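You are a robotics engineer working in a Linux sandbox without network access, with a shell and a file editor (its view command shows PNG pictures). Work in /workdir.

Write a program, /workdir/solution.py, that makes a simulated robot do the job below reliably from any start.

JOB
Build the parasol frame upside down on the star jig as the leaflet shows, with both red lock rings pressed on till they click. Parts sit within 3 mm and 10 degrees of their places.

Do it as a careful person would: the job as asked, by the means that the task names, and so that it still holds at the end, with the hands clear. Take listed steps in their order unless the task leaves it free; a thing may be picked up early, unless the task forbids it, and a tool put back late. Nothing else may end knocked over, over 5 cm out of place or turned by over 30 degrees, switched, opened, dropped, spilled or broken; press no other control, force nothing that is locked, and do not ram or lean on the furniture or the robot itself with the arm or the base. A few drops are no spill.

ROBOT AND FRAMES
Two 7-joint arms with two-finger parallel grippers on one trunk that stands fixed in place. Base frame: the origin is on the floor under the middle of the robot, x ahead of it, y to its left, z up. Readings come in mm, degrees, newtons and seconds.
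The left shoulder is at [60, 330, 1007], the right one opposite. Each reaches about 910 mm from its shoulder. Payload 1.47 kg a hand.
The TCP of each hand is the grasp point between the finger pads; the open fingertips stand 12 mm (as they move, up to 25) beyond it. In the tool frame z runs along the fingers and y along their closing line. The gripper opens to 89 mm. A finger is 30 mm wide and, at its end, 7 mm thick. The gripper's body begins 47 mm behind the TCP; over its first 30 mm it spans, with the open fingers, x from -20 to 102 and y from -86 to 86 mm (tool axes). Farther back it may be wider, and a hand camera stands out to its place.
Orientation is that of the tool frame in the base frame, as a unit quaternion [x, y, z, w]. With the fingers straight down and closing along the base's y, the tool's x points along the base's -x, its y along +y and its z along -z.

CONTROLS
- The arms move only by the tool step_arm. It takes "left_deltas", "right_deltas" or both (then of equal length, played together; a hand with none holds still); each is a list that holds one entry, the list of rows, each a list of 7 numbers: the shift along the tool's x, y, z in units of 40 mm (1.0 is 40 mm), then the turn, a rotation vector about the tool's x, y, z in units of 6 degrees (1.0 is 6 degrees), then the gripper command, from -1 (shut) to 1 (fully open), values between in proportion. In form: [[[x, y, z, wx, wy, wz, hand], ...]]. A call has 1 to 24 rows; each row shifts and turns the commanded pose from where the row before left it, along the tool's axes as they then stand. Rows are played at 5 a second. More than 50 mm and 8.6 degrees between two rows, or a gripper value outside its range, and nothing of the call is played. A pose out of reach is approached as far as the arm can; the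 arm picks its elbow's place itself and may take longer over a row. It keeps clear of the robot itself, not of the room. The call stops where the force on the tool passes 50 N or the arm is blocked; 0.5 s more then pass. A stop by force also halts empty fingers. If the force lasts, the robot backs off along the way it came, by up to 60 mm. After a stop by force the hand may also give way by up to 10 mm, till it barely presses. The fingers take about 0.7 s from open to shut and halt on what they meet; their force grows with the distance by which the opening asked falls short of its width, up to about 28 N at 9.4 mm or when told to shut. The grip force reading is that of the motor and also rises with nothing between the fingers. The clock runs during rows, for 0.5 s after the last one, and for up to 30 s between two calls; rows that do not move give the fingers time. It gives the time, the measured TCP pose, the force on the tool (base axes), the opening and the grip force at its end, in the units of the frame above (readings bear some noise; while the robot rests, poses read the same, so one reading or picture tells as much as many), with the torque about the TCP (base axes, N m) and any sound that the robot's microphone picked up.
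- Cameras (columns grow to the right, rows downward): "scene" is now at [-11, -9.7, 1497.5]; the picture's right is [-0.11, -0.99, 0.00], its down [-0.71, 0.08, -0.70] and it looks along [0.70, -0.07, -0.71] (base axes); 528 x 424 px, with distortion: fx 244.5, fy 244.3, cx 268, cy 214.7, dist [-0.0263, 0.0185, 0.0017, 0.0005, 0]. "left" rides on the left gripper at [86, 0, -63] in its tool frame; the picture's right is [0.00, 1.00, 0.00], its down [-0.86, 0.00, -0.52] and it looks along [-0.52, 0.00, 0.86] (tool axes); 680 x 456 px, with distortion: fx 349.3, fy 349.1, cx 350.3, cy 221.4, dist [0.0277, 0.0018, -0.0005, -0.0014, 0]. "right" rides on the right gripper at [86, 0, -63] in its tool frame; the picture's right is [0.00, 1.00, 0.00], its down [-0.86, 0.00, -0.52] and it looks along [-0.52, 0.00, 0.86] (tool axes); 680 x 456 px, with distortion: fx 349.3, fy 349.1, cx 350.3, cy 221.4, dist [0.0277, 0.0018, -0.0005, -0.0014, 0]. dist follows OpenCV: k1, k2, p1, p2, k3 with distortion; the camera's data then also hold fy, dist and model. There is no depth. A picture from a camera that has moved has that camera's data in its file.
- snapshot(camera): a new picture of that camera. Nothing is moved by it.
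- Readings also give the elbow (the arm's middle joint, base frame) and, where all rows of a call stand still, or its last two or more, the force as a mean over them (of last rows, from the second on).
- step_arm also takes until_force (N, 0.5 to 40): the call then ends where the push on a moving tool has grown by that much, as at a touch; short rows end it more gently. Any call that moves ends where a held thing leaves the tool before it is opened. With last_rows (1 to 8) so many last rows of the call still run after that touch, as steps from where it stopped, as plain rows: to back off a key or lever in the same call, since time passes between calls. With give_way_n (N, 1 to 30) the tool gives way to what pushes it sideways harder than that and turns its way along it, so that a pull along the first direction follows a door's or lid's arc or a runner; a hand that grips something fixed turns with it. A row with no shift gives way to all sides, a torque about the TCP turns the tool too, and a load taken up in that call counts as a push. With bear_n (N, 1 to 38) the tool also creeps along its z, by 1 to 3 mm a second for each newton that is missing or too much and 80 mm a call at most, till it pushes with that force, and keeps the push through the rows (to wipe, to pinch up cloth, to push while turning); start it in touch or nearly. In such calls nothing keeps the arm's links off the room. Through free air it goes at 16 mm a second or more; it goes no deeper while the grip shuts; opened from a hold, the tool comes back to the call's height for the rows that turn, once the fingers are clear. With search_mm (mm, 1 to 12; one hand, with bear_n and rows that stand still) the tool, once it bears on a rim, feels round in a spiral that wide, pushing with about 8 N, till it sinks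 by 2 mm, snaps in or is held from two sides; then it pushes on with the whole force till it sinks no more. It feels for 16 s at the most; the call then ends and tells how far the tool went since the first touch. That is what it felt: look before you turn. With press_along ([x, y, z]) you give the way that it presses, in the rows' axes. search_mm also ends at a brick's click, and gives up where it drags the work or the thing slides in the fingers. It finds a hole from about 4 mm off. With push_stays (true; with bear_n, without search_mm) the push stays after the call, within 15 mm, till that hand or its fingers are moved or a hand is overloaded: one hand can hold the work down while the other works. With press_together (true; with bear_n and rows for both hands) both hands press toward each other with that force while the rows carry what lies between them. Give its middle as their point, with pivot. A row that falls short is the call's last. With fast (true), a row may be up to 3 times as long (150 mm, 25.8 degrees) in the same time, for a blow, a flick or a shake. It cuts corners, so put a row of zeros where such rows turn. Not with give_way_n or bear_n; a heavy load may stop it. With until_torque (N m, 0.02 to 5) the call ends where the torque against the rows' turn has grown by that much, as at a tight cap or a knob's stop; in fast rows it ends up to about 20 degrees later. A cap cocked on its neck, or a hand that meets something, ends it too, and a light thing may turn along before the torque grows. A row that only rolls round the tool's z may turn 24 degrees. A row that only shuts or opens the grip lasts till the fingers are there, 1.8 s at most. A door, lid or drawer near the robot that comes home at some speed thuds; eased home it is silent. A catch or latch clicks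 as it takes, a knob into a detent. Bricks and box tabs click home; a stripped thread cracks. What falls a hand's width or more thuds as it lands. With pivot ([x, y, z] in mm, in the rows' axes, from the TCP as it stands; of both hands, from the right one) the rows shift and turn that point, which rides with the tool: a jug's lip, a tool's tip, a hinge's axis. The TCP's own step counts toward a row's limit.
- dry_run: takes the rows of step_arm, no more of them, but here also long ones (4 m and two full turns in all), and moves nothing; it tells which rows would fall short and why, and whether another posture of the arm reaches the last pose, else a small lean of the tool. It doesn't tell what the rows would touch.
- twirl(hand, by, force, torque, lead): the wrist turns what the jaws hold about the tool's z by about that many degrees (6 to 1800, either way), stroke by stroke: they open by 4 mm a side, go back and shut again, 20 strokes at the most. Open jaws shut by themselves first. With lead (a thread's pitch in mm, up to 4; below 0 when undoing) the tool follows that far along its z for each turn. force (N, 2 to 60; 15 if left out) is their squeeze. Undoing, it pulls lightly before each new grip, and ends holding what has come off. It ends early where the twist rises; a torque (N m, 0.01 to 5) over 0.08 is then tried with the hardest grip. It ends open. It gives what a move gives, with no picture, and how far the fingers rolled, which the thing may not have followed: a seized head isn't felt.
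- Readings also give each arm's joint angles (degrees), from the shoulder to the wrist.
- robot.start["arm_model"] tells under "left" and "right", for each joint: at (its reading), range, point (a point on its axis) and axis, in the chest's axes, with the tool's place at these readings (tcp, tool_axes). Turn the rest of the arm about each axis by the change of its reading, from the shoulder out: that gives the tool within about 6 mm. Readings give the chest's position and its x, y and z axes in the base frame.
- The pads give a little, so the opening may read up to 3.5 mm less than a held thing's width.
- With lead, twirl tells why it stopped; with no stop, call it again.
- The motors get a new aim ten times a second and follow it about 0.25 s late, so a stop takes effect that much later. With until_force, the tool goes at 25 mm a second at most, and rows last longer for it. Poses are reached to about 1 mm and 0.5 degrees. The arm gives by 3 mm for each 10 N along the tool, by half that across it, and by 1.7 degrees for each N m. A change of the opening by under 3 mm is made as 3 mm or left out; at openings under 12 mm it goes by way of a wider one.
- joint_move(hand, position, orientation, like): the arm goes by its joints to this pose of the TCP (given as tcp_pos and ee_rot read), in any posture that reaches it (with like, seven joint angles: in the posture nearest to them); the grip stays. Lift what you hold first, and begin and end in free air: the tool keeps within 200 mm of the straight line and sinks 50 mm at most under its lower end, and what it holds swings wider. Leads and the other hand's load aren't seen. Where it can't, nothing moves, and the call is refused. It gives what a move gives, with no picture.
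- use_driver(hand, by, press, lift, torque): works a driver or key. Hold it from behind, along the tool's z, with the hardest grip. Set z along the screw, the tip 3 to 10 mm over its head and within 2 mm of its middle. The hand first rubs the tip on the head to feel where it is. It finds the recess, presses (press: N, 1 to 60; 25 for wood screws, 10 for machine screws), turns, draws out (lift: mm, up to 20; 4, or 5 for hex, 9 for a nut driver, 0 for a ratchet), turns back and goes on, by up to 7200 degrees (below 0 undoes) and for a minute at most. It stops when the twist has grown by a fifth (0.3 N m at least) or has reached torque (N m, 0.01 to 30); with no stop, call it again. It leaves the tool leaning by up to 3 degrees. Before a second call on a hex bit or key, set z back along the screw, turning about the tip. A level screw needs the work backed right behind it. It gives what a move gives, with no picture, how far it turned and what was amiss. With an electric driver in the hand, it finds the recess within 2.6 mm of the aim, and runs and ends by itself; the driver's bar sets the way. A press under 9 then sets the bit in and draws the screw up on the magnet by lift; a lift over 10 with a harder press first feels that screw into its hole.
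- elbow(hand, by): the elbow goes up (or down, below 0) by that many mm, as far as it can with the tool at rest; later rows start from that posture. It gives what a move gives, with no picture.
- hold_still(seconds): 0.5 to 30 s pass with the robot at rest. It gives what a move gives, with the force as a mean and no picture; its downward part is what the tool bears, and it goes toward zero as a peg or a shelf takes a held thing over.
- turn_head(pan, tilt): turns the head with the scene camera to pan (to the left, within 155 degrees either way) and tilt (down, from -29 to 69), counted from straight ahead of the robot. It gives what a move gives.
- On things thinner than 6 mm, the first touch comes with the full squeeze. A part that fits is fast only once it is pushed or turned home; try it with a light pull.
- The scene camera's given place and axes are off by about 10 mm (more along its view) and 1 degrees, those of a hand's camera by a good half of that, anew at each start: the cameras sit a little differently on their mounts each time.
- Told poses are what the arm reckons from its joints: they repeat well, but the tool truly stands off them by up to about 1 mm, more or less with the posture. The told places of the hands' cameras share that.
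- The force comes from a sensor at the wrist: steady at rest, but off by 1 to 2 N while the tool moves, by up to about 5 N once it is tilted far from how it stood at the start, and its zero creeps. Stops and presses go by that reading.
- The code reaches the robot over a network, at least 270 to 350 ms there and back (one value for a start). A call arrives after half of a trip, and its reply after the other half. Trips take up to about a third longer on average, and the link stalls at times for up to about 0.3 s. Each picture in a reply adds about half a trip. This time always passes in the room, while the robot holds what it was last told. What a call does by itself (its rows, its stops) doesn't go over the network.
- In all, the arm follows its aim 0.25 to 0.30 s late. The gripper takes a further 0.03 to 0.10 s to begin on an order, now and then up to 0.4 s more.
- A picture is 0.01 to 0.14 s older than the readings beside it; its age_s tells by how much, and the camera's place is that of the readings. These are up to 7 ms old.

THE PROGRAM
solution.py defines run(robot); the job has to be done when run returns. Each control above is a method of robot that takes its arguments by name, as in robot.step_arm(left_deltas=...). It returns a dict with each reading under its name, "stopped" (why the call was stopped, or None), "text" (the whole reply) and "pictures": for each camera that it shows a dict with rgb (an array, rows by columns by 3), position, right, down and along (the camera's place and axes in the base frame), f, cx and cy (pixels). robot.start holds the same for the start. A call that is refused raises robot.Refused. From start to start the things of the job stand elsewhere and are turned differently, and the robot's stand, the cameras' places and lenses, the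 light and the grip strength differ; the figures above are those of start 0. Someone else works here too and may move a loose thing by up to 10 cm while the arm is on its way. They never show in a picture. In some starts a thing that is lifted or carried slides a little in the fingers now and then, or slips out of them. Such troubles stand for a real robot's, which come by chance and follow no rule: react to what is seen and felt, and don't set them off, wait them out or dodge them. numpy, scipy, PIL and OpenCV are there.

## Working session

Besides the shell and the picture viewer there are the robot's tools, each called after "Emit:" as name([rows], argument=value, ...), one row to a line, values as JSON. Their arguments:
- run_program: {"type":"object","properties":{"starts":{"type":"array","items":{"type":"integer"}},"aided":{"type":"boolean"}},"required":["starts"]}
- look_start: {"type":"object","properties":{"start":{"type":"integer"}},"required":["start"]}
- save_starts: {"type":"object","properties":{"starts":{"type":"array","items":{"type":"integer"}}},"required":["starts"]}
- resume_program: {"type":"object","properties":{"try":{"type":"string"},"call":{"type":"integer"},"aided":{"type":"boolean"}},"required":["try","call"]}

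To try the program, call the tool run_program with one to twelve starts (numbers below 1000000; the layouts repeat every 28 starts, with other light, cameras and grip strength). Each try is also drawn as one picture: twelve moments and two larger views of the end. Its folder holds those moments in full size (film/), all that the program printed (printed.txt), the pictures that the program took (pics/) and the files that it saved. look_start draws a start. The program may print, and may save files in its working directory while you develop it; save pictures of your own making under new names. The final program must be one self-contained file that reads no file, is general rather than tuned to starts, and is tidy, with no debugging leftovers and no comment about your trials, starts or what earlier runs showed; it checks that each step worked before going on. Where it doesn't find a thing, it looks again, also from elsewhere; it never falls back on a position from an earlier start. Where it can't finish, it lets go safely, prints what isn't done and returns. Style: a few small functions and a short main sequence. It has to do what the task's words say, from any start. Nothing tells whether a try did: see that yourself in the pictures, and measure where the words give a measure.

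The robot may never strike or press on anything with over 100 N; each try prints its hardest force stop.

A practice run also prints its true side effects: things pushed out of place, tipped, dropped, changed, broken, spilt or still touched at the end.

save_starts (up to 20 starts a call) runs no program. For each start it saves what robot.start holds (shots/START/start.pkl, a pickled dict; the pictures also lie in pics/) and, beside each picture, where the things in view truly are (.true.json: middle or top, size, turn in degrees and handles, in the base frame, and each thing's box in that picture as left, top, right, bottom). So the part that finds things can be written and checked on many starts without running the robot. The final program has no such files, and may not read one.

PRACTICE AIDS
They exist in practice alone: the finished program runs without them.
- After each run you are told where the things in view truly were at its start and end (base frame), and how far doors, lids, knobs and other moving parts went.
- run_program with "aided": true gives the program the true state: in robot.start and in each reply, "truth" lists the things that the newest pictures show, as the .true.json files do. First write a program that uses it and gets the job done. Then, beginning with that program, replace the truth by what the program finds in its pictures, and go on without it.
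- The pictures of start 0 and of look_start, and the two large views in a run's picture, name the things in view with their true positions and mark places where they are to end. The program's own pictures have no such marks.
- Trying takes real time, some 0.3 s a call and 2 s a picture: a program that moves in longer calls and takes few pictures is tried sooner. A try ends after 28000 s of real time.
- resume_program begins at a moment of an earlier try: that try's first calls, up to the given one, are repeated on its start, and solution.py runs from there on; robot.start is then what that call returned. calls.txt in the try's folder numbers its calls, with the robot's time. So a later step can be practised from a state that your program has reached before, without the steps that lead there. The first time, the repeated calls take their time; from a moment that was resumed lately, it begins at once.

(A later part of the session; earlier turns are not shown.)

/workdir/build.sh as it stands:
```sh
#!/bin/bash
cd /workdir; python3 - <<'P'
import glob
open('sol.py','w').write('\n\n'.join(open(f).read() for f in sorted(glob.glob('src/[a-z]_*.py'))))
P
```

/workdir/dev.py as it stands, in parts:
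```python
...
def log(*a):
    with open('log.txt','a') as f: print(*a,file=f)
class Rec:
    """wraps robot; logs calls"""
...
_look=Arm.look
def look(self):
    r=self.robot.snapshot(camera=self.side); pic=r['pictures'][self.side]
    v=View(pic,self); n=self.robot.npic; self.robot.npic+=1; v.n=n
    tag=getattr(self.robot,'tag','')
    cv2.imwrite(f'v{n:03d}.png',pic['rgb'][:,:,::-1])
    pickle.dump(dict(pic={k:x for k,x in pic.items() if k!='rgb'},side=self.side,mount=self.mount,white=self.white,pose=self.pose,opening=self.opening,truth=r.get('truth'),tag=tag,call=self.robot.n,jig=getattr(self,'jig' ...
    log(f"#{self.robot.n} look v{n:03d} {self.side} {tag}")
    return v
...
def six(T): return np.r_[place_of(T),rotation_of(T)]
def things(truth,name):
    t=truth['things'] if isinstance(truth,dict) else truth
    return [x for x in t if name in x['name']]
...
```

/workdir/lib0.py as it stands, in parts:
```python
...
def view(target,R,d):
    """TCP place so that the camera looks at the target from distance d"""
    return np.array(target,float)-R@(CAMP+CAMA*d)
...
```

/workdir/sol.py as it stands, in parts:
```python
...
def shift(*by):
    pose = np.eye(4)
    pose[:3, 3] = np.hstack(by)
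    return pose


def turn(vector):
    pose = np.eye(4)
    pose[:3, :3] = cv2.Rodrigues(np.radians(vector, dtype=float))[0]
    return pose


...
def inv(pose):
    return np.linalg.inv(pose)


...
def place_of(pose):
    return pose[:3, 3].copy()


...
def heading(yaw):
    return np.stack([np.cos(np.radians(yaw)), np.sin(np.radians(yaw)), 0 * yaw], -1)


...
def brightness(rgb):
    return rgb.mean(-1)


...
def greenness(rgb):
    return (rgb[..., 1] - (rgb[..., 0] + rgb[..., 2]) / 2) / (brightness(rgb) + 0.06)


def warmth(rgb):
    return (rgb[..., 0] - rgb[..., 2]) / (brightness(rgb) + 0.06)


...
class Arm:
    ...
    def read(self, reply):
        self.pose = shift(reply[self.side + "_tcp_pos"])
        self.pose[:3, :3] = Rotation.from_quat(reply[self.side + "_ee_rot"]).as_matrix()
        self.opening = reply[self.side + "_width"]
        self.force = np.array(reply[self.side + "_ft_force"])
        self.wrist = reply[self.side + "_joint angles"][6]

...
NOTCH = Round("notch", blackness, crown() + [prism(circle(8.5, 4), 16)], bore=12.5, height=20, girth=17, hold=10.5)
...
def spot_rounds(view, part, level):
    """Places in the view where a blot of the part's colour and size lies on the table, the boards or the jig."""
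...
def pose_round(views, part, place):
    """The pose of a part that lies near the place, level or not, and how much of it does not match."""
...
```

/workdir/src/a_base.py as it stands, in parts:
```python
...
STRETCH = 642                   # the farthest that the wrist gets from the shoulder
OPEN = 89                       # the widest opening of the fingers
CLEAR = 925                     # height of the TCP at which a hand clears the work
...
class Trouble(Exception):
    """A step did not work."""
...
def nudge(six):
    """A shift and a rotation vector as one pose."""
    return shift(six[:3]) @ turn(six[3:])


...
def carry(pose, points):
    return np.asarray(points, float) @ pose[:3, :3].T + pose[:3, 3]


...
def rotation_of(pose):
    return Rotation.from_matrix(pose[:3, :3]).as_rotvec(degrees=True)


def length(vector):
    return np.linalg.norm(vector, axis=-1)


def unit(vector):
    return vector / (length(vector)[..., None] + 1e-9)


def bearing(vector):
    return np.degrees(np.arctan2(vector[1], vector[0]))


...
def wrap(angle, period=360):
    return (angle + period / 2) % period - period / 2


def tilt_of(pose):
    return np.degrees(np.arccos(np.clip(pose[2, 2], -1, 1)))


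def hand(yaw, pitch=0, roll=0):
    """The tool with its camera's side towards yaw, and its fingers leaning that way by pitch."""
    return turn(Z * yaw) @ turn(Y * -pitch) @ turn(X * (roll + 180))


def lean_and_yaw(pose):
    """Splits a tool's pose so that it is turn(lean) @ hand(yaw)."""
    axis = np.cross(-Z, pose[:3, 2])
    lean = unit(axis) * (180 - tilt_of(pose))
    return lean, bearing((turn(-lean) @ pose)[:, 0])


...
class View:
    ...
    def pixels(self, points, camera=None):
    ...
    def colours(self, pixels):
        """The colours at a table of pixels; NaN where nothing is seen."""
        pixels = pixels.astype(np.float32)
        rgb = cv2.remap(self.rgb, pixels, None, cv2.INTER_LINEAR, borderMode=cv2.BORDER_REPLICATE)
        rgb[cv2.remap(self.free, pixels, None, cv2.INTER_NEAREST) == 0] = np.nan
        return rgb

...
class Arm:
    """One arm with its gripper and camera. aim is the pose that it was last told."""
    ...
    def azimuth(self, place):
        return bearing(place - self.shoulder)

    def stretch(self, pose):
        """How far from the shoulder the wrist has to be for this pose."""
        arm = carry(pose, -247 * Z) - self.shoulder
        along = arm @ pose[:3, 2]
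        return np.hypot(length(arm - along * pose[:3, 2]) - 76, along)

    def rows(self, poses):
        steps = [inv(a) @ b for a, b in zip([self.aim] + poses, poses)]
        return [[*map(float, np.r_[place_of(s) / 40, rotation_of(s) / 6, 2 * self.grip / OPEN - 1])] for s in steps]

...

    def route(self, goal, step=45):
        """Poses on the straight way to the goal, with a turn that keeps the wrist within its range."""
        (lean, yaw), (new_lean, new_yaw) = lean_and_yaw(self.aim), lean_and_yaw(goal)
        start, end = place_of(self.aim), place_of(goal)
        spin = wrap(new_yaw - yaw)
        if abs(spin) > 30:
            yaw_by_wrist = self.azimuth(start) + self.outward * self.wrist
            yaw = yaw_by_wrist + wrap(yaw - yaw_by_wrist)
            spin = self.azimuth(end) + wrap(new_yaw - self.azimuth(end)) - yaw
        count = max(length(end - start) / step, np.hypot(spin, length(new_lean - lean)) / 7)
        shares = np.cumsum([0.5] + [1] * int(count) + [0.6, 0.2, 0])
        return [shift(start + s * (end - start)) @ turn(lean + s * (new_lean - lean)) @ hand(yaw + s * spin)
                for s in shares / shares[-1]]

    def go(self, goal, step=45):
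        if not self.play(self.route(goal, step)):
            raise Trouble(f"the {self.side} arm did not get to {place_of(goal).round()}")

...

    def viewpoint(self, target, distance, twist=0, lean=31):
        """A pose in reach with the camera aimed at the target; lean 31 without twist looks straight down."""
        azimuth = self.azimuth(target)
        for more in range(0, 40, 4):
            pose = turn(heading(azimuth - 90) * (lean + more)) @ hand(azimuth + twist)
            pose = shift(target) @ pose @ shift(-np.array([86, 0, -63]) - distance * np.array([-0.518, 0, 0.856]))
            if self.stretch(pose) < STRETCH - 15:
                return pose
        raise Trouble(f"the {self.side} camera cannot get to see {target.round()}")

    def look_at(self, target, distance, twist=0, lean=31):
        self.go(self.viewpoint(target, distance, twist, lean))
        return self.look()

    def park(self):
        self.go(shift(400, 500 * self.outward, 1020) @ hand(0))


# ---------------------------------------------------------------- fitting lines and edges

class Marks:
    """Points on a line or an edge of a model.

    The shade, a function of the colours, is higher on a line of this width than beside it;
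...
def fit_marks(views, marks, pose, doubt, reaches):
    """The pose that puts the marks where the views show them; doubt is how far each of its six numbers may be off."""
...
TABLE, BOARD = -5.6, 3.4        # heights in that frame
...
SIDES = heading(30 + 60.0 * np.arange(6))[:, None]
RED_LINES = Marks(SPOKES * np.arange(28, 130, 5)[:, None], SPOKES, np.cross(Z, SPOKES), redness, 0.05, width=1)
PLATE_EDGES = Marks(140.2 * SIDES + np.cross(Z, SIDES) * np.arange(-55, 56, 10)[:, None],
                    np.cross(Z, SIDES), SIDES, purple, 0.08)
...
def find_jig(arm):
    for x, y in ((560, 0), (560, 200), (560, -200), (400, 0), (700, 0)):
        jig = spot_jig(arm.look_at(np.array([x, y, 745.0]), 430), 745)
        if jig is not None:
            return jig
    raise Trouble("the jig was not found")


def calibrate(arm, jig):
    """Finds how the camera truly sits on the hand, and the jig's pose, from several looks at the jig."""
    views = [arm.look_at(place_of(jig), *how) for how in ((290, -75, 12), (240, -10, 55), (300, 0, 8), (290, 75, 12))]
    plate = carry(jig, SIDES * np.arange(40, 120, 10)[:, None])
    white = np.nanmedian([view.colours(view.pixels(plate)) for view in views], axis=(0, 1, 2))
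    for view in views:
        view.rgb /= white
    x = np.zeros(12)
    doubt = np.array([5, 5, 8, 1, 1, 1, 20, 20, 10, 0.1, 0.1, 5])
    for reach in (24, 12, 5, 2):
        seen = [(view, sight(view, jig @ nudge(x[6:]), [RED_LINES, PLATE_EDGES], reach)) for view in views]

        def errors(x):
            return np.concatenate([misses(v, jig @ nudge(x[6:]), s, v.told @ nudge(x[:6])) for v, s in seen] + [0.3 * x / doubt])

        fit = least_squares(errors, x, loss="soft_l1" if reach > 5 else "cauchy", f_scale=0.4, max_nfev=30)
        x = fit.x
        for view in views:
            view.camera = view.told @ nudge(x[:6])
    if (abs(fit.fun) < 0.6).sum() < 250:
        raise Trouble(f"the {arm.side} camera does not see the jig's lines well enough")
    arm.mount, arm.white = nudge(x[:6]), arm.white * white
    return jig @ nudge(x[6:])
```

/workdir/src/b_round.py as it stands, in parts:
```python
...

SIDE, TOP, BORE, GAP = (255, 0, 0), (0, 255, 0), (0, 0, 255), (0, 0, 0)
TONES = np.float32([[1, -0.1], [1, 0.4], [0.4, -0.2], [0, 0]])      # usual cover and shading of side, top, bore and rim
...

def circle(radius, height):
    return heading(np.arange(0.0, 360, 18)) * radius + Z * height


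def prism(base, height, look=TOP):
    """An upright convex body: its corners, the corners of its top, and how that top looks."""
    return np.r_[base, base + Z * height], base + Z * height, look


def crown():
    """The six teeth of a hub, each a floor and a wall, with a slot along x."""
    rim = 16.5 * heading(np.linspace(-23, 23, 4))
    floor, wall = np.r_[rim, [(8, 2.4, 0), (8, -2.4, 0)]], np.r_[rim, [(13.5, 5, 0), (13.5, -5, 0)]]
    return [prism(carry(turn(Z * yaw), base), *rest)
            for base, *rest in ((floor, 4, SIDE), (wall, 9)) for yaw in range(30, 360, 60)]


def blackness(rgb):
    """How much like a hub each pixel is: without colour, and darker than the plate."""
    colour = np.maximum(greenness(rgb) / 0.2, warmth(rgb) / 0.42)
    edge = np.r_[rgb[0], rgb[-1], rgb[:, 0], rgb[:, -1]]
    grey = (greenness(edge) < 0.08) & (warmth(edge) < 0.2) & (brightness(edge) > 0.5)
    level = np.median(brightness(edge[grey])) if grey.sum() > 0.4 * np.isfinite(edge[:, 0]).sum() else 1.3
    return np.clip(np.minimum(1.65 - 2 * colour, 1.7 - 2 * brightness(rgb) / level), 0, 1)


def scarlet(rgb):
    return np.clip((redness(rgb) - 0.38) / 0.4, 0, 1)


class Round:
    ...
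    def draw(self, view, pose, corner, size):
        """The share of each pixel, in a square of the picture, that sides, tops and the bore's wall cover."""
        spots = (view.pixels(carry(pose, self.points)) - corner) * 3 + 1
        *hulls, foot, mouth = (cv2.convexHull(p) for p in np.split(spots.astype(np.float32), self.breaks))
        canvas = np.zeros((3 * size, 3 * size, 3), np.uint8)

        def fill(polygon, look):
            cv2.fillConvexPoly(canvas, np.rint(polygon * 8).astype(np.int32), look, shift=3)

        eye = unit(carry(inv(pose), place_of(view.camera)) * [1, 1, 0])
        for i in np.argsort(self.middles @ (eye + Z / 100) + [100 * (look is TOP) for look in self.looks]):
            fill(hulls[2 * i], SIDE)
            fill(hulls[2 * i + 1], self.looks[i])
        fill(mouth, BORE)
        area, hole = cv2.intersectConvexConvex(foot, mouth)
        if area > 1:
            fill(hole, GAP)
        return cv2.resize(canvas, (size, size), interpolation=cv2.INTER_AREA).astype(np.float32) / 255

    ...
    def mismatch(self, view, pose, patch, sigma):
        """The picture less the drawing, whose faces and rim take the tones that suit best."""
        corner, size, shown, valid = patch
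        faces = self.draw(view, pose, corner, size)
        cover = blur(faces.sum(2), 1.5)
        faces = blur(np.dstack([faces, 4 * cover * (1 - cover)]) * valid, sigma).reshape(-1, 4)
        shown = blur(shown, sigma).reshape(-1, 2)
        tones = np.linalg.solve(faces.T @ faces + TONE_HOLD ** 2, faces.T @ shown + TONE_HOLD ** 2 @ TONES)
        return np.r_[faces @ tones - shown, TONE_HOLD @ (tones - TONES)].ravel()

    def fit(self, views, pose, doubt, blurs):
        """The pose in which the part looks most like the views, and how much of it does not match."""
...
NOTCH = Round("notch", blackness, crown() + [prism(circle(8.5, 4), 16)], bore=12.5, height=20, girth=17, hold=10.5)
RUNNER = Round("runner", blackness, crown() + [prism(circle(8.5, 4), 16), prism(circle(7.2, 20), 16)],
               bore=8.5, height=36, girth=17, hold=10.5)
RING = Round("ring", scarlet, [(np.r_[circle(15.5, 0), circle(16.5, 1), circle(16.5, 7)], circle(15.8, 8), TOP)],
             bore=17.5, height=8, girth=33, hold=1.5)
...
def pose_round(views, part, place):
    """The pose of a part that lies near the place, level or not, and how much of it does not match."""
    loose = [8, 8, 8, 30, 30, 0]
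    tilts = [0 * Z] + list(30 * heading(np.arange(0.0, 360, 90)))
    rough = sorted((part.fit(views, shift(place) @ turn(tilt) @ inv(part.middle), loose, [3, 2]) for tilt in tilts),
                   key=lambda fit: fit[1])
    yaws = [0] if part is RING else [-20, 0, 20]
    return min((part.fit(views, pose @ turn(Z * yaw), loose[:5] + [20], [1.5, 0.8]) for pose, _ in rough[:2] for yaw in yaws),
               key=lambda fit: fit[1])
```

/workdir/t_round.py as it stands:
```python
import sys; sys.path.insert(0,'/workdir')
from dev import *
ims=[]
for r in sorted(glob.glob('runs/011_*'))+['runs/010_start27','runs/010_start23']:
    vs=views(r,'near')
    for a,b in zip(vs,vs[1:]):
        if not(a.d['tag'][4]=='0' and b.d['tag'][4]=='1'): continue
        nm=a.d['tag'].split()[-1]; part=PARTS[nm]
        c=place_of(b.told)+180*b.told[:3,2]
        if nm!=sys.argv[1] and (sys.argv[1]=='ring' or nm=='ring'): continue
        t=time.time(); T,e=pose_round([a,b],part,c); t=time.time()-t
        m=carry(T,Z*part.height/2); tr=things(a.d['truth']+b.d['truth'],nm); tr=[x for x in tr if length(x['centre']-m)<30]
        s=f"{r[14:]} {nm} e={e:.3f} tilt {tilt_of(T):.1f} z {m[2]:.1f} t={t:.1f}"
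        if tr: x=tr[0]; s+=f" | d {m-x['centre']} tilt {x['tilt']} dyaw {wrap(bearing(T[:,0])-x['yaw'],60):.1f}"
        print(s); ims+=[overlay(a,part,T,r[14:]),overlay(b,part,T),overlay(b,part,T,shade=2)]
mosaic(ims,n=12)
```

View /workdir/pics/a.png

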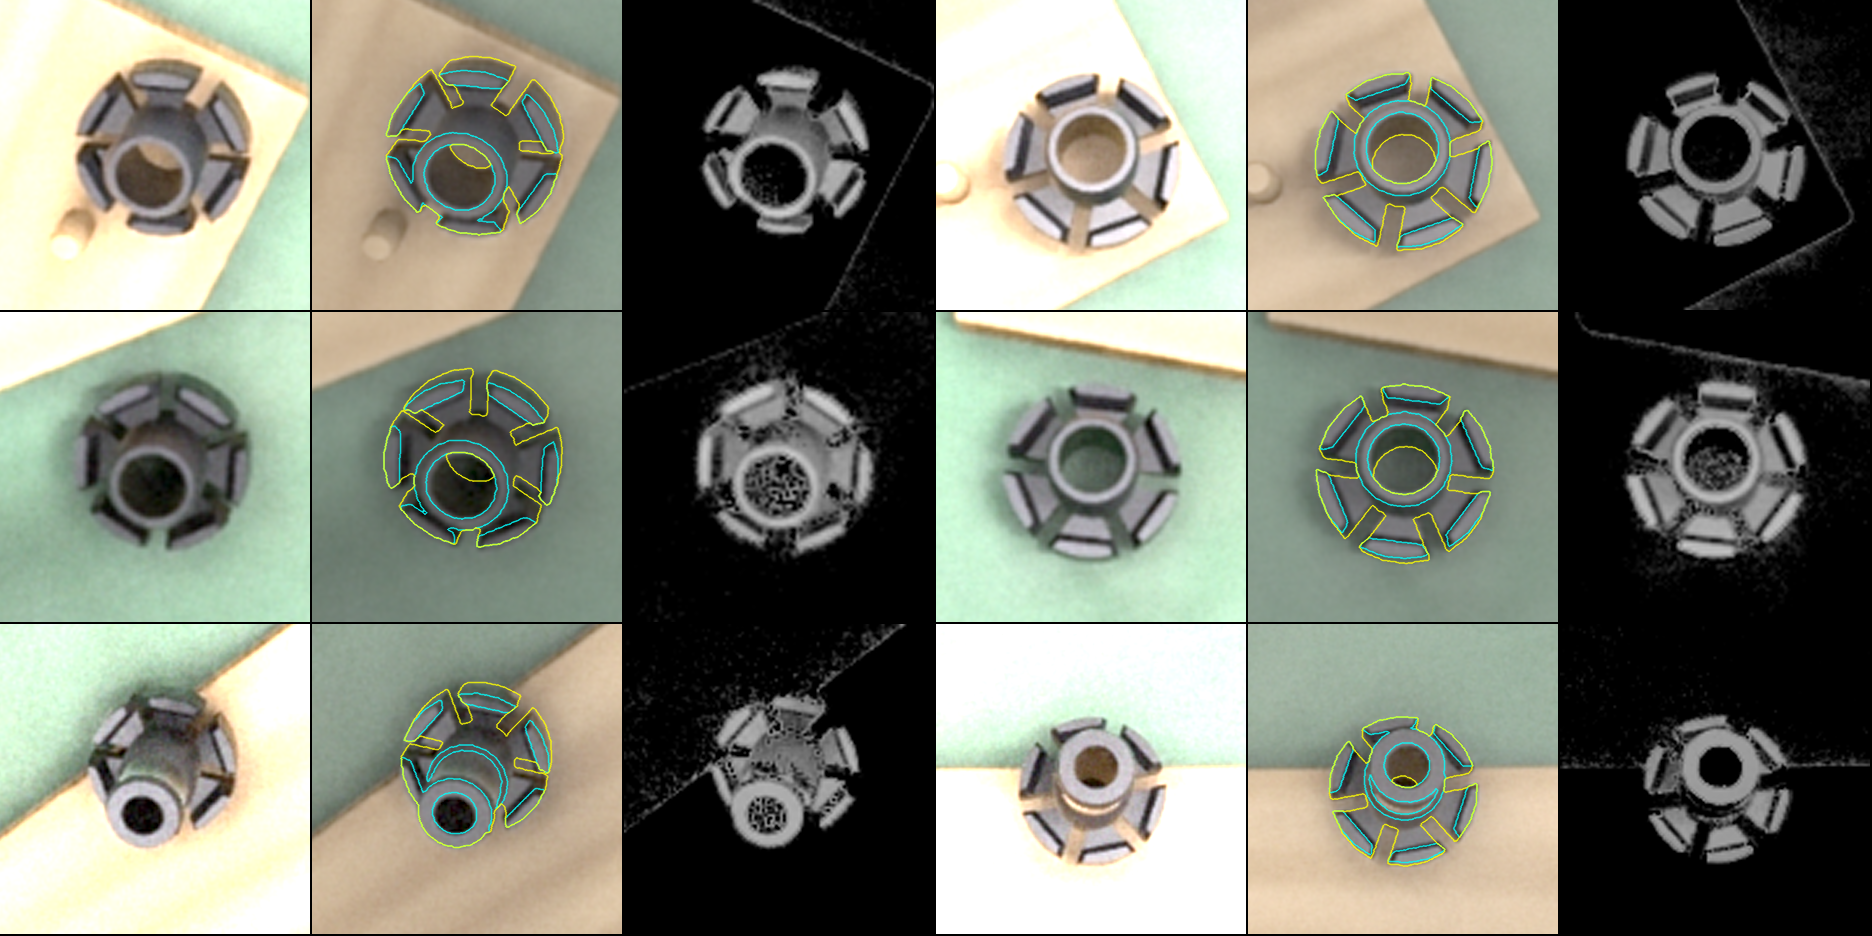

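```bash
cd /workdir && python3 - <<'EOF'
s=open('src/b_round.py').read()
old=s[s.index("SIDE, TOP"):s.index("def circle")]
new='''SIDE, TOP, BORE, FLOOR, GAP = (255 * np.eye(5, 4)).tolist()         # the kinds of face, a channel each
TONES = np.float32([[1, -0.3], [1, 0.5], [0.8, -0.4], [1, 0.1], [0, 0]])    # their usual cover and shading, and the rim's
TONE_HOLD = np.diag(np.float32([12, 7, 4, 7, 3]))


'''
s=s.replace(old,new).replace("(floor, 4, SIDE)","(floor, 4, FLOOR)").replace("3 * size, 3), np.uint8","3 * size, 4), np.uint8").replace("reshape(-1, 4)","reshape(-1, 5)")
old=s[s.index("def blackness"):s.index("def scarlet")]
new='''def blackness(rgb):
    """How much like a hub each pixel is: darker than the ground, or without colour on coloured ground."""
    edge = np.r_[rgb[0], rgb[-1], rgb[:, 0], rgb[:, -1]]
    edge = edge[np.isfinite(edge[:, 0])]
    ground = np.median(edge, 0) if len(edge) else np.array([0.45, 0.65, 0.5])
    dark = 2 - 2.8 * rgb[..., 2] / ground[2]
    plain = np.minimum(1.5 - 2 * np.maximum(greenness(rgb) / 0.2, warmth(rgb) / 0.42), 1.7 - 1.5 * brightness(rgb))
    return np.clip(dark if greenness(ground) < 0.08 and warmth(ground) < 0.2 else np.maximum(dark, plain), 0, 1)


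'''
s=s.replace(old,new).replace("(13.5, 5, 0), (13.5, -5, 0)","(13.7, 4.7, 0), (13.7, -4.7, 0)").replace("prism(circle(8.5, 4), 16), prism(circle(7.2, 20), 16)","prism(circle(8.5, 4), 16), prism(circle(7.4, 20), 16)")
open('src/b_round.py','w').write(s)
EOF
./build.sh; python3 t_round.py notch
```

```text
10 notch e=0.105 tilt 33.0 z 752.0 t=1.8 | d [ 0.23  0.91 -3.01] tilt 29 dyaw 1.8
10 runner e=0.098 tilt 1.1 z 758.2 t=2.4 | d [0.87 1.02 0.19] tilt 0 dyaw 0.9
13 runner e=0.124 tilt 0.8 z 766.8 t=2.2 | d [-0.03 -1.21 -0.18] tilt 0 dyaw -0.3
15 runner e=0.110 tilt 0.5 z 758.7 t=2.3 | d [-0.21  0.26  0.73] tilt 0 dyaw 0.4
16 notch e=0.137 tilt 25.9 z 756.7 t=1.7 | d [ 0.88  3.57 -2.25] tilt 0 dyaw -3.3
16 runner e=0.085 tilt 31.3 z 762.9 t=2.1 | d [-0.21  0.05  0.92] tilt 34 dyaw -0.9
18 notch e=0.118 tilt 21.8 z 758.8 t=1.8 | d [ 2.34  0.61 -0.23] tilt 0 dyaw 1.9
18 runner e=0.106 tilt 0.5 z 767.0 t=2.5 | d [-0.13  0.39 -0.02] tilt 0 dyaw 0.1
19 notch e=0.103 tilt 35.7 z 756.9 t=2.0 | d [-0.97 -0.03  0.89] tilt 38 dyaw 7.7
19 runner e=0.146 tilt 0.8 z 767.7 t=2.4 | d [ 0.47 -0.93  0.65] tilt 0 dyaw -0.2
2 notch e=0.153 tilt 15.9 z 752.6 t=1.8 | d [0.08 0.63 0.56] tilt 17 dyaw 1.3
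2 runner e=0.124 tilt 0.8 z 758.3 t=2.4 | d [0.2  0.39 0.29] tilt 0 dyaw 1.0
24 notch e=0.134 tilt 48.6 z 757.0 t=2.0 | d [-2.48 -2.3  -2.01] tilt 0 dyaw -6.9
24 runner e=0.111 tilt 27.2 z 763.0 t=2.1 | d [-1.19  0.47  1.01] tilt 30 dyaw -4.2
8 runner e=0.124 tilt 33.3 z 762.4 t=2.6 | d [ 0.56 -1.18 -0.6 ] tilt 36 dyaw -9.2
27 notch e=0.129 tilt 35.1 z 749.5 t=1.7 | d [ 1.7   1.18 -0.51] tilt 0 dyaw -1.4
27 runner e=0.070 tilt 0.9 z 758.4 t=2.2 | d [-0.61 -0.04  0.41] tilt 0 dyaw 0.9
23 notch e=0.137 tilt 35.3 z 755.0 t=1.7 | d [-1.15 -0.65 -1.01] tilt 35 dyaw -10.9
23 runner e=0.167 tilt 0.6 z 759.1 t=2.4 | d [-0.47 -0.25  1.09] tilt 0 dyaw -0.9
```

View /workdir/pics/a.png

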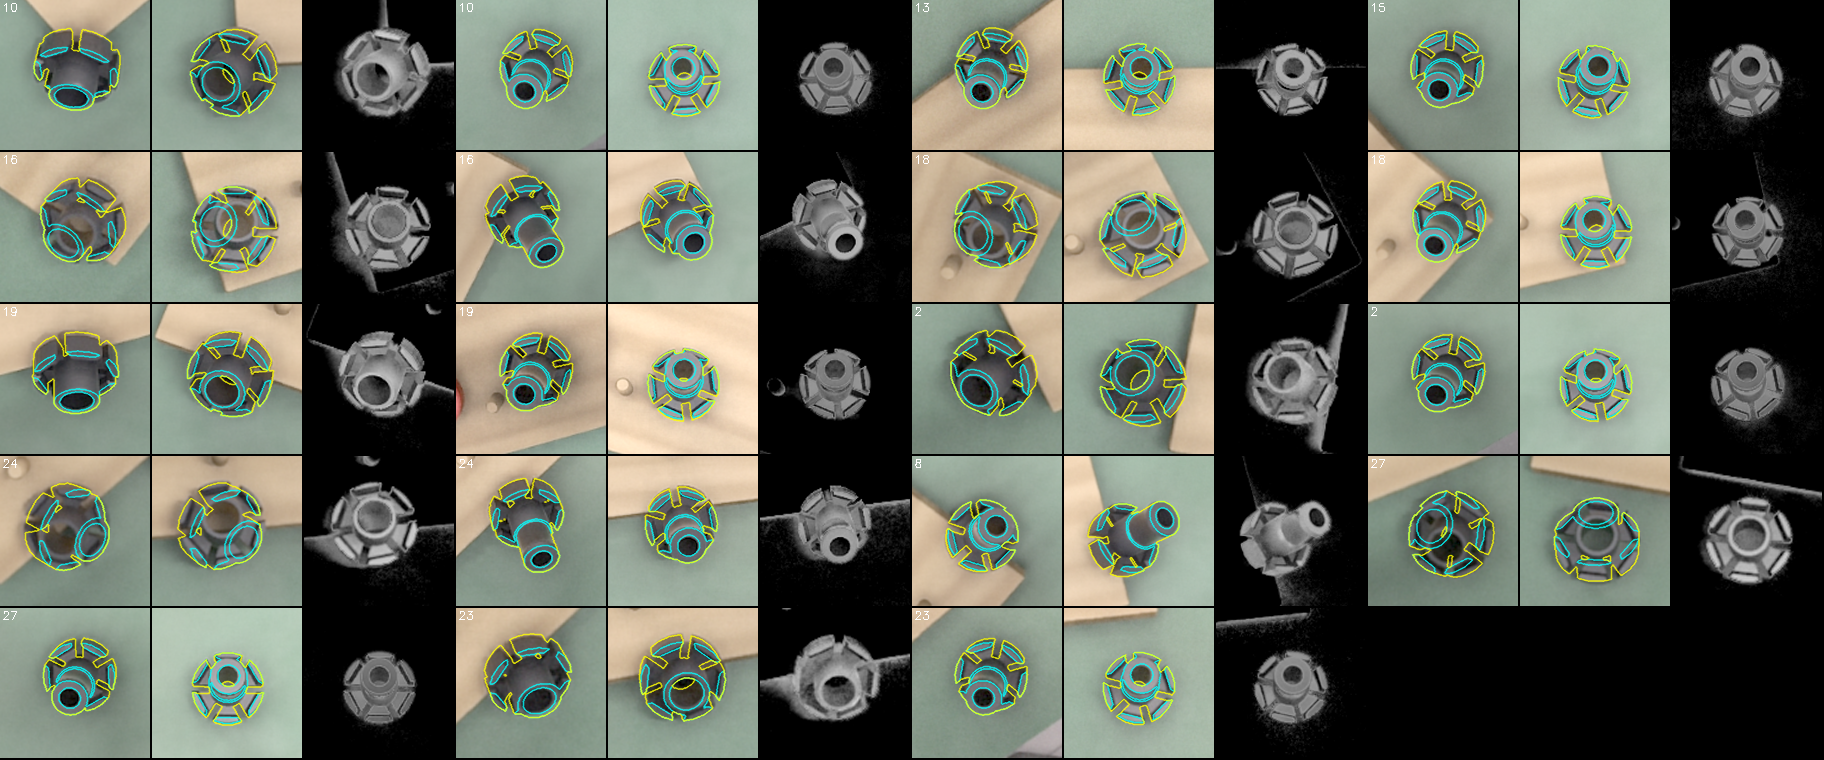

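```bash
cd /workdir && python3 - <<'EOF'
s=open('src/b_round.py').read()
old=s[s.index("SIDE, TOP"):s.index("def circle")]
new='''SIDE, TOP, BORE, HOLE = (255 * np.eye(4)).tolist()      # the kinds of face, a channel each
FLOOR = [100, 155, 0, 0]
TONES = np.float32([[1, -0.3], [1, 0.5], [0.9, -0.4], [0.4, 0], [0, 0]])    # their usual cover and shading, and the rim's
TONE_HOLD = np.diag(np.float32([12, 7, 4, 1, 3]))


'''
s=s.replace(old,new).replace("fill(hole, GAP)","fill(hole, HOLE)")
open('src/b_round.py','w').write(s)
EOF
./build.sh; python3 t_round.py notch
```

```text
10 notch e=0.100 tilt 28.3 z 753.1 t=1.8 | d [ 0.4   0.59 -1.9 ] tilt 29 dyaw 1.1
10 runner e=0.097 tilt 1.0 z 758.1 t=2.5 | d [0.87 1.05 0.13] tilt 0 dyaw 0.8
13 runner e=0.119 tilt 1.0 z 766.8 t=2.4 | d [-0.01 -1.22 -0.16] tilt 0 dyaw -0.4
15 runner e=0.111 tilt 0.5 z 758.7 t=2.4 | d [-0.21  0.26  0.69] tilt 0 dyaw 0.4
16 notch e=0.139 tilt 22.1 z 757.1 t=1.8 | d [ 0.76  3.27 -1.85] tilt 0 dyaw -2.4
16 runner e=0.091 tilt 31.4 z 762.9 t=2.3 | d [-0.19  0.05  0.89] tilt 34 dyaw -0.9
18 notch e=0.121 tilt 23.0 z 758.5 t=1.8 | d [ 2.46  0.62 -0.49] tilt 0 dyaw 2.0
18 runner e=0.104 tilt 0.5 z 767.0 t=2.3 | d [-0.16  0.38  0.05] tilt 0 dyaw 0.0
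19 notch e=0.102 tilt 35.1 z 756.8 t=1.7 | d [-0.98  0.02  0.82] tilt 38 dyaw 5.2
19 runner e=0.146 tilt 0.7 z 767.5 t=2.0 | d [ 0.46 -0.91  0.46] tilt 0 dyaw -0.0
2 notch e=0.147 tilt 13.7 z 752.5 t=1.7 | d [-0.03  0.59  0.46] tilt 17 dyaw 1.2
2 runner e=0.125 tilt 0.8 z 758.4 t=2.3 | d [0.19 0.38 0.36] tilt 0 dyaw 0.9
24 notch e=0.140 tilt 30.1 z 757.8 t=1.9 | d [ 2.63  1.92 -1.21] tilt 0 dyaw -1.2
24 runner e=0.115 tilt 27.4 z 763.0 t=1.9 | d [-1.19  0.47  0.96] tilt 30 dyaw -4.0
8 runner e=0.132 tilt 33.4 z 762.2 t=2.2 | d [ 0.58 -1.15 -0.84] tilt 36 dyaw -9.2
27 notch e=0.127 tilt 24.1 z 750.3 t=1.6 | d [-1.02  2.79  0.35] tilt 0 dyaw -0.0
27 runner e=0.069 tilt 0.9 z 758.4 t=2.1 | d [-0.62 -0.01  0.36] tilt 0 dyaw 0.4
23 notch e=0.123 tilt 32.0 z 755.6 t=1.8 | d [-1.08 -0.72 -0.45] tilt 35 dyaw -6.6
23 runner e=0.168 tilt 0.5 z 759.1 t=2.5 | d [-0.47 -0.28  1.12] tilt 0 dyaw 0.6
```

```bash
cd /workdir && python3 - <<'EOF'
s=open('src/b_round.py').read()
old=s[s.index("    loose = [8, 8, 8"):]
new='''    place = place_of(part.fit(views, shift(place) @ inv(part.middle), [8, 8, 8, 0, 0, 0], [5, 3])[0] @ part.middle)
    tilts = [0 * Z] + list(25 * heading(np.arange(0.0, 360, 60)))
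    yaws = [0] if part is RING else [0, 20, 40]
    poses = [shift(place) @ turn(tilt) @ turn(Z * yaw) @ inv(part.middle) for tilt in tilts for yaw in yaws]
    for blurs, keep in (([2], 4), ([1.5, 0.8], 1)):
        fits = sorted((part.fit(views, pose, [8, 8, 8, 30, 30, 20], blurs) for pose in poses), key=lambda fit: fit[1])
        poses = [pose for pose, _ in fits[:keep]]
    return fits[0]
'''
s=s.replace(old,new)
open('src/b_round.py','w').write(s)
EOF
./build.sh; python3 t_round.py notch | grep notch;  python3 t_round.py ring | cut -c1-75
```

```text
10 notch e=0.100 tilt 27.4 z 753.6 t=2.6 | d [ 0.43  0.42 -1.38] tilt 29 dyaw 0.9
16 notch e=0.128 tilt 3.7 z 758.6 t=3.0 | d [ 0.38  0.45 -0.44] tilt 0 dyaw -0.0
18 notch e=0.089 tilt 1.1 z 759.1 t=3.0 | d [0.06 0.11 0.06] tilt 0 dyaw -0.1
19 notch e=0.101 tilt 35.0 z 757.0 t=3.0 | d [-0.97 -0.01  1.04] tilt 38 dyaw 11.4
2 notch e=0.146 tilt 12.0 z 752.4 t=2.7 | d [0.01 0.52 0.39] tilt 17 dyaw 0.5
24 notch e=0.132 tilt 4.6 z 759.0 t=2.9 | d [ 0.52 -0.14  0.03] tilt 0 dyaw 0.1
27 notch e=0.103 tilt 2.7 z 750.7 t=2.6 | d [-1.29  0.1   0.72] tilt 0 dyaw 0.2
23 notch e=0.122 tilt 32.3 z 755.6 t=2.7 | d [-1.07 -0.73 -0.4 ] tilt 35 dyaw -0.2
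10 ring e=0.284 tilt 12.8 z 754.4 t=1.1 | d [ 0.25 -0.16  1.36] tilt 0 dyaw
10 ring e=0.032 tilt 0.7 z 754.6 t=1.3 | d [1.1  2.2  1.64] tilt 0 dyaw 27.
13 ring e=0.154 tilt 3.2 z 753.6 t=1.2 | d [ 0.16 -0.38  0.65] tilt 0 dyaw 
15 ring e=0.023 tilt 2.5 z 754.3 t=1.1 | d [0.36 0.89 1.31] tilt 0 dyaw -29
15 ring e=0.023 tilt 0.5 z 753.8 t=1.3 | d [-0.19  0.29  0.76] tilt 0 dyaw 
16 ring e=0.033 tilt 17.7 z 749.6 t=1.1 | d [-0.55 -0.29  0.58] tilt 20 dya
16 ring e=0.026 tilt 25.5 z 751.6 t=1.1 | d [-0.12  0.56  0.65] tilt 28 dya
18 ring e=0.230 tilt 5.8 z 754.5 t=1.2 | d [ 0.06 -1.19  1.55] tilt 0 dyaw 
18 ring e=0.030 tilt 21.4 z 749.9 t=1.2 | d [-0.24 -0.35 -0.11] tilt 24 dya
19 ring e=0.274 tilt 6.4 z 753.8 t=1.2 | d [-0.52  0.56  0.78] tilt 0 dyaw 
19 ring e=0.020 tilt 1.8 z 754.3 t=1.1
2 ring e=0.022 tilt 3.1 z 753.8 t=1.1 | d [-0.09  0.59  0.81] tilt 0 dyaw -
2 ring e=0.027 tilt 2.0 z 745.3 t=1.2 | d [0.13 0.61 1.25] tilt 0 dyaw 14.6
24 ring e=0.034 tilt 23.1 z 750.6 t=1.1 | d [-0.15 -0.38  0.56] tilt 25 dya
24 ring e=0.024 tilt 1.5 z 753.1 t=1.0
6 ring e=0.029 tilt 3.0 z 754.5 t=1.2 | d [-0.7  -0.44  1.47] tilt 0 dyaw -
8 ring e=0.019 tilt 0.9 z 754.5 t=1.2
27 ring e=0.034 tilt 21.7 z 749.5 t=1.0 | d [-1.48  0.21 -0.55] tilt 24 dya
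23 ring e=0.293 tilt 9.2 z 754.3 t=1.1 | d [-0.41 -1.01  1.33] tilt 0 dyaw 
```

```bash
cd /workdir && python3 - <<'EOF'
s=open('src/a_base.py').read()
old=s[s.index("    def rows(self, poses):"):s.index("    def route(")]
new='''    def strain(self, pose):
        """0 for an easy pose, 1 at the limit of the arm: stretched, folded up, or with the wrist wound up."""
        wrist = carry(pose, -247 * Z)
        folded = (400 - length((wrist - self.shoulder)[:2])) / 165
        wound = (abs(wrap(lean_and_yaw(pose)[1] - self.azimuth(wrist))) - 120) / 100
        return max(0, (self.stretch(pose) - 560) / (STRETCH - 560), folded, wound)

    def rows(self, poses):
        steps = [inv(a) @ b for a, b in zip([self.aim] + poses, poses)]
        return [[*map(float, np.r_[place_of(s) / 40, rotation_of(s) / 6, 2 * self.grip / OPEN - 1])] for s in steps]

    def play(self, poses, **options):
        """Goes through the poses. Returns whether it got to the last one."""
        for first in range(0, len(poses), 24):
            start, batch = self.aim, poses[first:first + 24]
            reply = self.robot.step_arm(**{self.side + "_deltas": [self.rows(batch)]}, **options)
            self.read(reply)
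            self.heard += reply["text"]
            self.aim, lag = batch[-1], inv(batch[-1]) @ self.pose
            if reply["stopped"] and "until_force" in options:
                way = unit(place_of(self.aim) - place_of(start))
                self.aim = shift(way * (way @ (place_of(self.pose) - place_of(self.aim)))) @ self.aim
                return False
            if reply["stopped"] or length(place_of(lag)) > 8 or length(rotation_of(lag)) > 3:
                self.aim = self.pose
                return False
            if length(self.force) < 1.5:
                self.aim = self.aim @ nudge(0.25 * np.r_[place_of(lag), rotation_of(lag)])
        return True

'''
s=s.replace(old,new)
old=s[s.index("    def go(self"):s.index("    def look(self)")]
new='''    def go(self, *goals, step=45):
        poses = []
        for goal in goals:
            poses += self.route(poses[-1] if poses else self.aim, goal, step)
        if not self.play(poses + poses[-1:]):
            raise Trouble(f"the {self.side} arm did not get to {place_of(goals[-1]).round()}")

    def aloft(self, pose):
        """The pose raised clear of the work, and drawn in if that is out of reach."""
        pose = shift(Z * max(CLEAR - pose[2, 3], 0)) @ pose
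        while self.stretch(pose) > STRETCH:
            pose = shift(-5 * heading(self.azimuth(place_of(pose)))) @ pose
        return pose

    def travel(self, goal):
        """Goes up, over and down to the goal."""
        self.go(self.aloft(self.aim), self.aloft(goal), goal)

    def feel(self, goal, force, step=2.0):
        """Moves straight on to the goal, without turning. Returns how far short a touch stopped it."""
        start, way = self.aim, place_of(goal) - place_of(self.aim)
        shares = np.linspace(0, 1, int(length(way) / step) + 2)[1:]
        done = self.play([shift(share * way) @ start for share in shares], until_force=force)
        return 0 if done else length(place_of(goal) - place_of(self.aim))

    def fingers(self, opening):
        self.grip = opening
        self.play([self.aim] * 2)

'''
s=s.replace(old,new)
old=s[s.index("    def route("):s.index("    def go(self")]
new='''    def route(self, origin, goal, step):
        """Poses on the straight way to the goal, with a turn that keeps the wrist within its range."""
        (lean, yaw), (new_lean, new_yaw) = lean_and_yaw(origin), lean_and_yaw(goal)
        start, end = place_of(origin), place_of(goal)
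        spin = wrap(new_yaw - yaw)
        if abs(spin) > 30:
            yaw_by_wrist = self.azimuth(place_of(self.pose)) + self.outward * self.wrist
            yaw = yaw_by_wrist + wrap(yaw - yaw_by_wrist)
            spin = self.azimuth(end) + wrap(new_yaw - self.azimuth(end)) - yaw
        count = max(length(end - start) / step, np.hypot(spin, length(new_lean - lean)) / 7)
        shares = np.cumsum([0.5] + [1] * int(count) + [0.6, 0.2]) if count > 0.02 else np.ones(1)
        return [shift(start + s * (end - start)) @ turn(lean + s * (new_lean - lean)) @ hand(yaw + s * spin)
                for s in shares / shares[-1]]

'''
s=s.replace(old,new)
old=s[s.index("    def viewpoint("):s.index("# ---------------------------------------------------------------- fitting lines")]
new='''    def viewpoint(self, target, distance, twist=0, lean=31):
        """A pose in reach with the camera aimed at the target; lean 31 without twist looks straight down."""
        back = shift(-np.array([86, 0, -63]) - distance * np.array([-0.518, 0, 0.856]))
        for more, swing in sorted(itertools.product(range(0, 40, 4), range(-120, 121, 15)), key=lambda c: c[0] + abs(c[1])):
            yaw = self.azimuth(target) + swing
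            pose = shift(target) @ turn(heading(yaw - 90) * (lean + more)) @ hand(yaw + twist) @ back
            if self.strain(pose) < 0.9:
                return pose
        raise Trouble(f"the {self.side} camera cannot get to see {target.round()}")

    def look_at(self, target, distance, twist=0, lean=31):
        goal, self.grip = self.viewpoint(target, distance, twist, lean), OPEN
        if length(place_of(goal) - place_of(self.aim)) > 120 or self.aim[2, 3] < CLEAR - 90:
            self.travel(goal)
        else:
            self.go(goal)
        return self.look()

    def park(self):
        self.travel(shift(400, 500 * self.outward, 1020) @ hand(0))


'''
s=s.replace(old,new)
s=s.replace('''def calibrate(arm, jig):''','''def refit_jig(view, jig):
    """The jig's pose as this view has it."""
    return fit_marks([view], [RED_LINES, PLATE_EDGES], jig, [3, 3, 0.3, 0, 0, 1], (5, 2))


def calibrate(arm, jig):''')
open('src/a_base.py','w').write(s)
EOF
cat > src/c_take.py <<'EOF'
# ---------------------------------------------------------------- handling hubs and rings

POST_TOP, COLLAR, SHOULDER = 108, 12, 61.5      # heights in the jig's frame
CORNER = np.array([-15, 0, 24.4])               # the fingertips' lower corner, when the fingers lean towards the camera


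def ground_under(jig, pose):
    """The height of what a level part in about this pose lies on: the plate, a board or the table."""
    x, y, z = place_of(inv(jig) @ pose)
    if (SIDES @ [x, y, 0]).max() < 140:
        return jig[2, 3]
    return jig[2, 3] + min((TABLE, BOARD), key=lambda level: abs(level - z))


def levelled(pose, height):
    return shift(pose[:2, 3], height) @ turn(Z * bearing(pose[:, 0]))


def examine_round(arm, jig, part, place):
    """Two close looks at a place: the part's pose there, or None, and the view from above."""
    views = [arm.look_at(place, 210, -40, 12), arm.look_at(place, 190)]
    pose, mismatch = pose_round(views, part, place)
    if mismatch > 0.3 or not TABLE - 5 < pose[2, 3] - jig[2, 3] < 25:
        return None, views
    if tilt_of(pose) < 8.5:
        pose = part.fit(views, levelled(pose, ground_under(jig, pose)), [2, 2, 0, 0, 0, 5], [0.8])[0]
    return pose, views


def lookouts(arm, jig):
    """Places to look down on, first where this arm's parts are usually laid out."""
    offsets = (-50, 320), (-200, 200), (100, 350), (-150, 480), (0, 0), (-80, -200)
    return [place_of(jig) + [x, y * arm.outward, 0] for x, y in offsets]


def find_round(arm, jig, part):
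    for lookout in lookouts(arm, jig):
        spots = spot_rounds(arm.look_at(lookout, 380), part, jig[2, 3])
        spots = [(length(place - lookout) / 500 - score, place) for score, place in spots if length(place - place_of(jig)) > 40]
        for _, place in sorted(spots, key=lambda spot: spot[0])[:2]:
            pose, views = examine_round(arm, jig, part, place)
            if pose is not None:
                return pose, views
    raise Trouble(f"no {part.name} was found")


def clutter(view, grasp, part, level):
    """How uneven, by the view, the ground is where the fingertips come down."""
    spots = [[(x, side * (part.girth / 2 + y), 0) for x in range(-12, 13, 2)] for side in (-1, 1) for y in range(2, 19, 2)]
    under = shift(carry(grasp, CORNER)[:2], level) @ turn(Z * lean_and_yaw(grasp)[1])
    rgb = np.nan_to_num(view.colours(view.pixels(carry(under, spots))), nan=0.5)
    return warmth(rgb).std() + np.log(brightness(rgb) + 0.05).std()


def round_grasps(arm, jig, part, pose, view):
    """Ways to hold the part by the fingertips' corners, the best first."""
    grasps = []
    for yaw, pitch in itertools.product(range(0, 360, 10), (45, 35, 25) if tilt_of(pose) > 1 else (45,)):
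        grasp = pose @ shift(Z * part.hold) @ hand(yaw, pitch) @ shift(-CORNER)
        tips = carry(grasp, [(x, y * (part.girth / 2 + 13), 24.4) for x in (-15, 15) for y in (-1, 1)])
        strain = max(arm.strain(grasp), arm.strain(shift(Z * 50) @ grasp))
        if strain < 0.95 and tilt_of(grasp) > 128 and tips[:, 2].min() > jig[2, 3] + TABLE + 1:
            away = abs(wrap(lean_and_yaw(grasp)[1] - arm.azimuth(place_of(pose)))) / 100
            skew = abs(wrap(yaw, 60)) / 100 if part is not RING else 5 * clutter(view, grasp, part, pose[2, 3])
            grasps.append((strain ** 2 + away + skew + 3 * abs(grasp[2, 1]) + (45 - pitch) / 40, grasp))
    return [grasp for _, grasp in sorted(grasps, key=lambda g: g[0])]


def grasp_round(arm, part, pose, grasp):
    """Takes the part and lifts it. Returns its pose in the hand, or None."""
    arm.grip = part.girth + 30
    arm.travel(shift(Z * 50) @ grasp)
    seen, mismatch = part.fit([arm.look()], pose, [4, 4, 0, 0, 0, 5], [3, 1])
    if mismatch > 0.3 or length(place_of(seen) - place_of(pose)) > 4:
        return None
    grasp = shift(place_of(seen) - place_of(pose)) @ grasp
    arm.grip = part.girth + (8 if part is RING else 12)
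    arm.go(shift(Z * 22) @ grasp)
    if arm.feel(grasp, 3, step=3) < 2.5:
        arm.fingers(0)
    held = inv(arm.pose) @ seen
    arm.go(shift(Z * 50) @ arm.aim, step=20)
    return held if abs(arm.opening - part.girth + 1) < 3 else None


def in_hand(view, part, held):
    """Where the held part sits in the fingers, by the view."""
    held = shift(-Y * place_of(held @ part.middle)[1]) @ held
    frame = view.tool @ held
    pose, mismatch = part.fit([view], frame, [4, 4, 2, 8, 8, 10], [3, 1.5, 0.8])
    return inv(view.tool) @ pose, mismatch


def over_post(arm, jig, held, height, yaws):
    """The easiest pose of the hand that holds a part on the post's axis, turned by one of these yaws."""
    poses = [jig @ shift(Z * height) @ turn(Z * yaw) @ inv(held) for yaw in yaws]
    return min(poses, key=lambda pose: arm.strain(pose) + abs(wrap(lean_and_yaw(pose)[1] - arm.azimuth(place_of(jig)))) / 100)
EOF
./build.sh; cat > solution.py <<'EOF'
import sys; sys.path.insert(0,'/workdir')
from dev import *
def run(robot):
    R=Rec(robot); L,Rt=Arm(R,'left'),Arm(R,'right')
    Rt.park(); R.tag='over'
    jig=find_jig(L); a=L
    R.tag='cal'; jig=calibrate(a,jig); a.jig=jig
    part=NOTCH; R.tag='find notch'
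    pose,vs=find_round(a,jig,part); log('pose',six(pose),tilt_of(pose))
    g=round_grasps(a,jig,part,pose,vs[-1])[0]; log('grasp',six(g),lean_and_yaw(g))
    R.tag='pre notch'; held=grasp_round(a,part,pose,g); log('held',six(held))
    R.tag='lifted notch'; v=a.look(); log(things(R.truth,'notch'))
    G=over_post(a,jig,held,POST_TOP+12,range(0,360,60)); a.travel(G)
    R.tag='inhand notch'; v=a.look(); log(things(R.truth,'notch'))
    h2,e=in_hand(v,part,held); j2=refit_jig(v,jig); print('held d',six(inv(held)@h2),e,'jig d',six(inv(jig)@j2))
    G=over_post(a,j2,h2,POST_TOP+6,range(0,360,60)); a.go(G)
    print('short',a.feel(shift(Z*(SHOULDER+4-POST_TOP-6))@G,4,step=4),a.force)
    R.tag='mid notch'; v=a.look(); log(things(R.truth,'notch'))
    print('short',a.feel(shift(Z*(COLLAR-2-POST_TOP-6))@G,6),a.force,six(inv(j2)@a.pose@h2))
    R.tag='down notch'; v=a.look(); log(things(R.truth,'notch'))
    a.fingers(40); R.tag='open notch'; v=a.look(); log(things(R.truth,'notch'))
    a.go(shift(-60*a.aim[:3,2])@a.aim); a.grip=OPEN
    R.tag='after notch'; v=a.look_at(carry(jig,Z*20),190,0,40); print(things(R.truth,'notch'))
EOF
```

```text
(no output)
```

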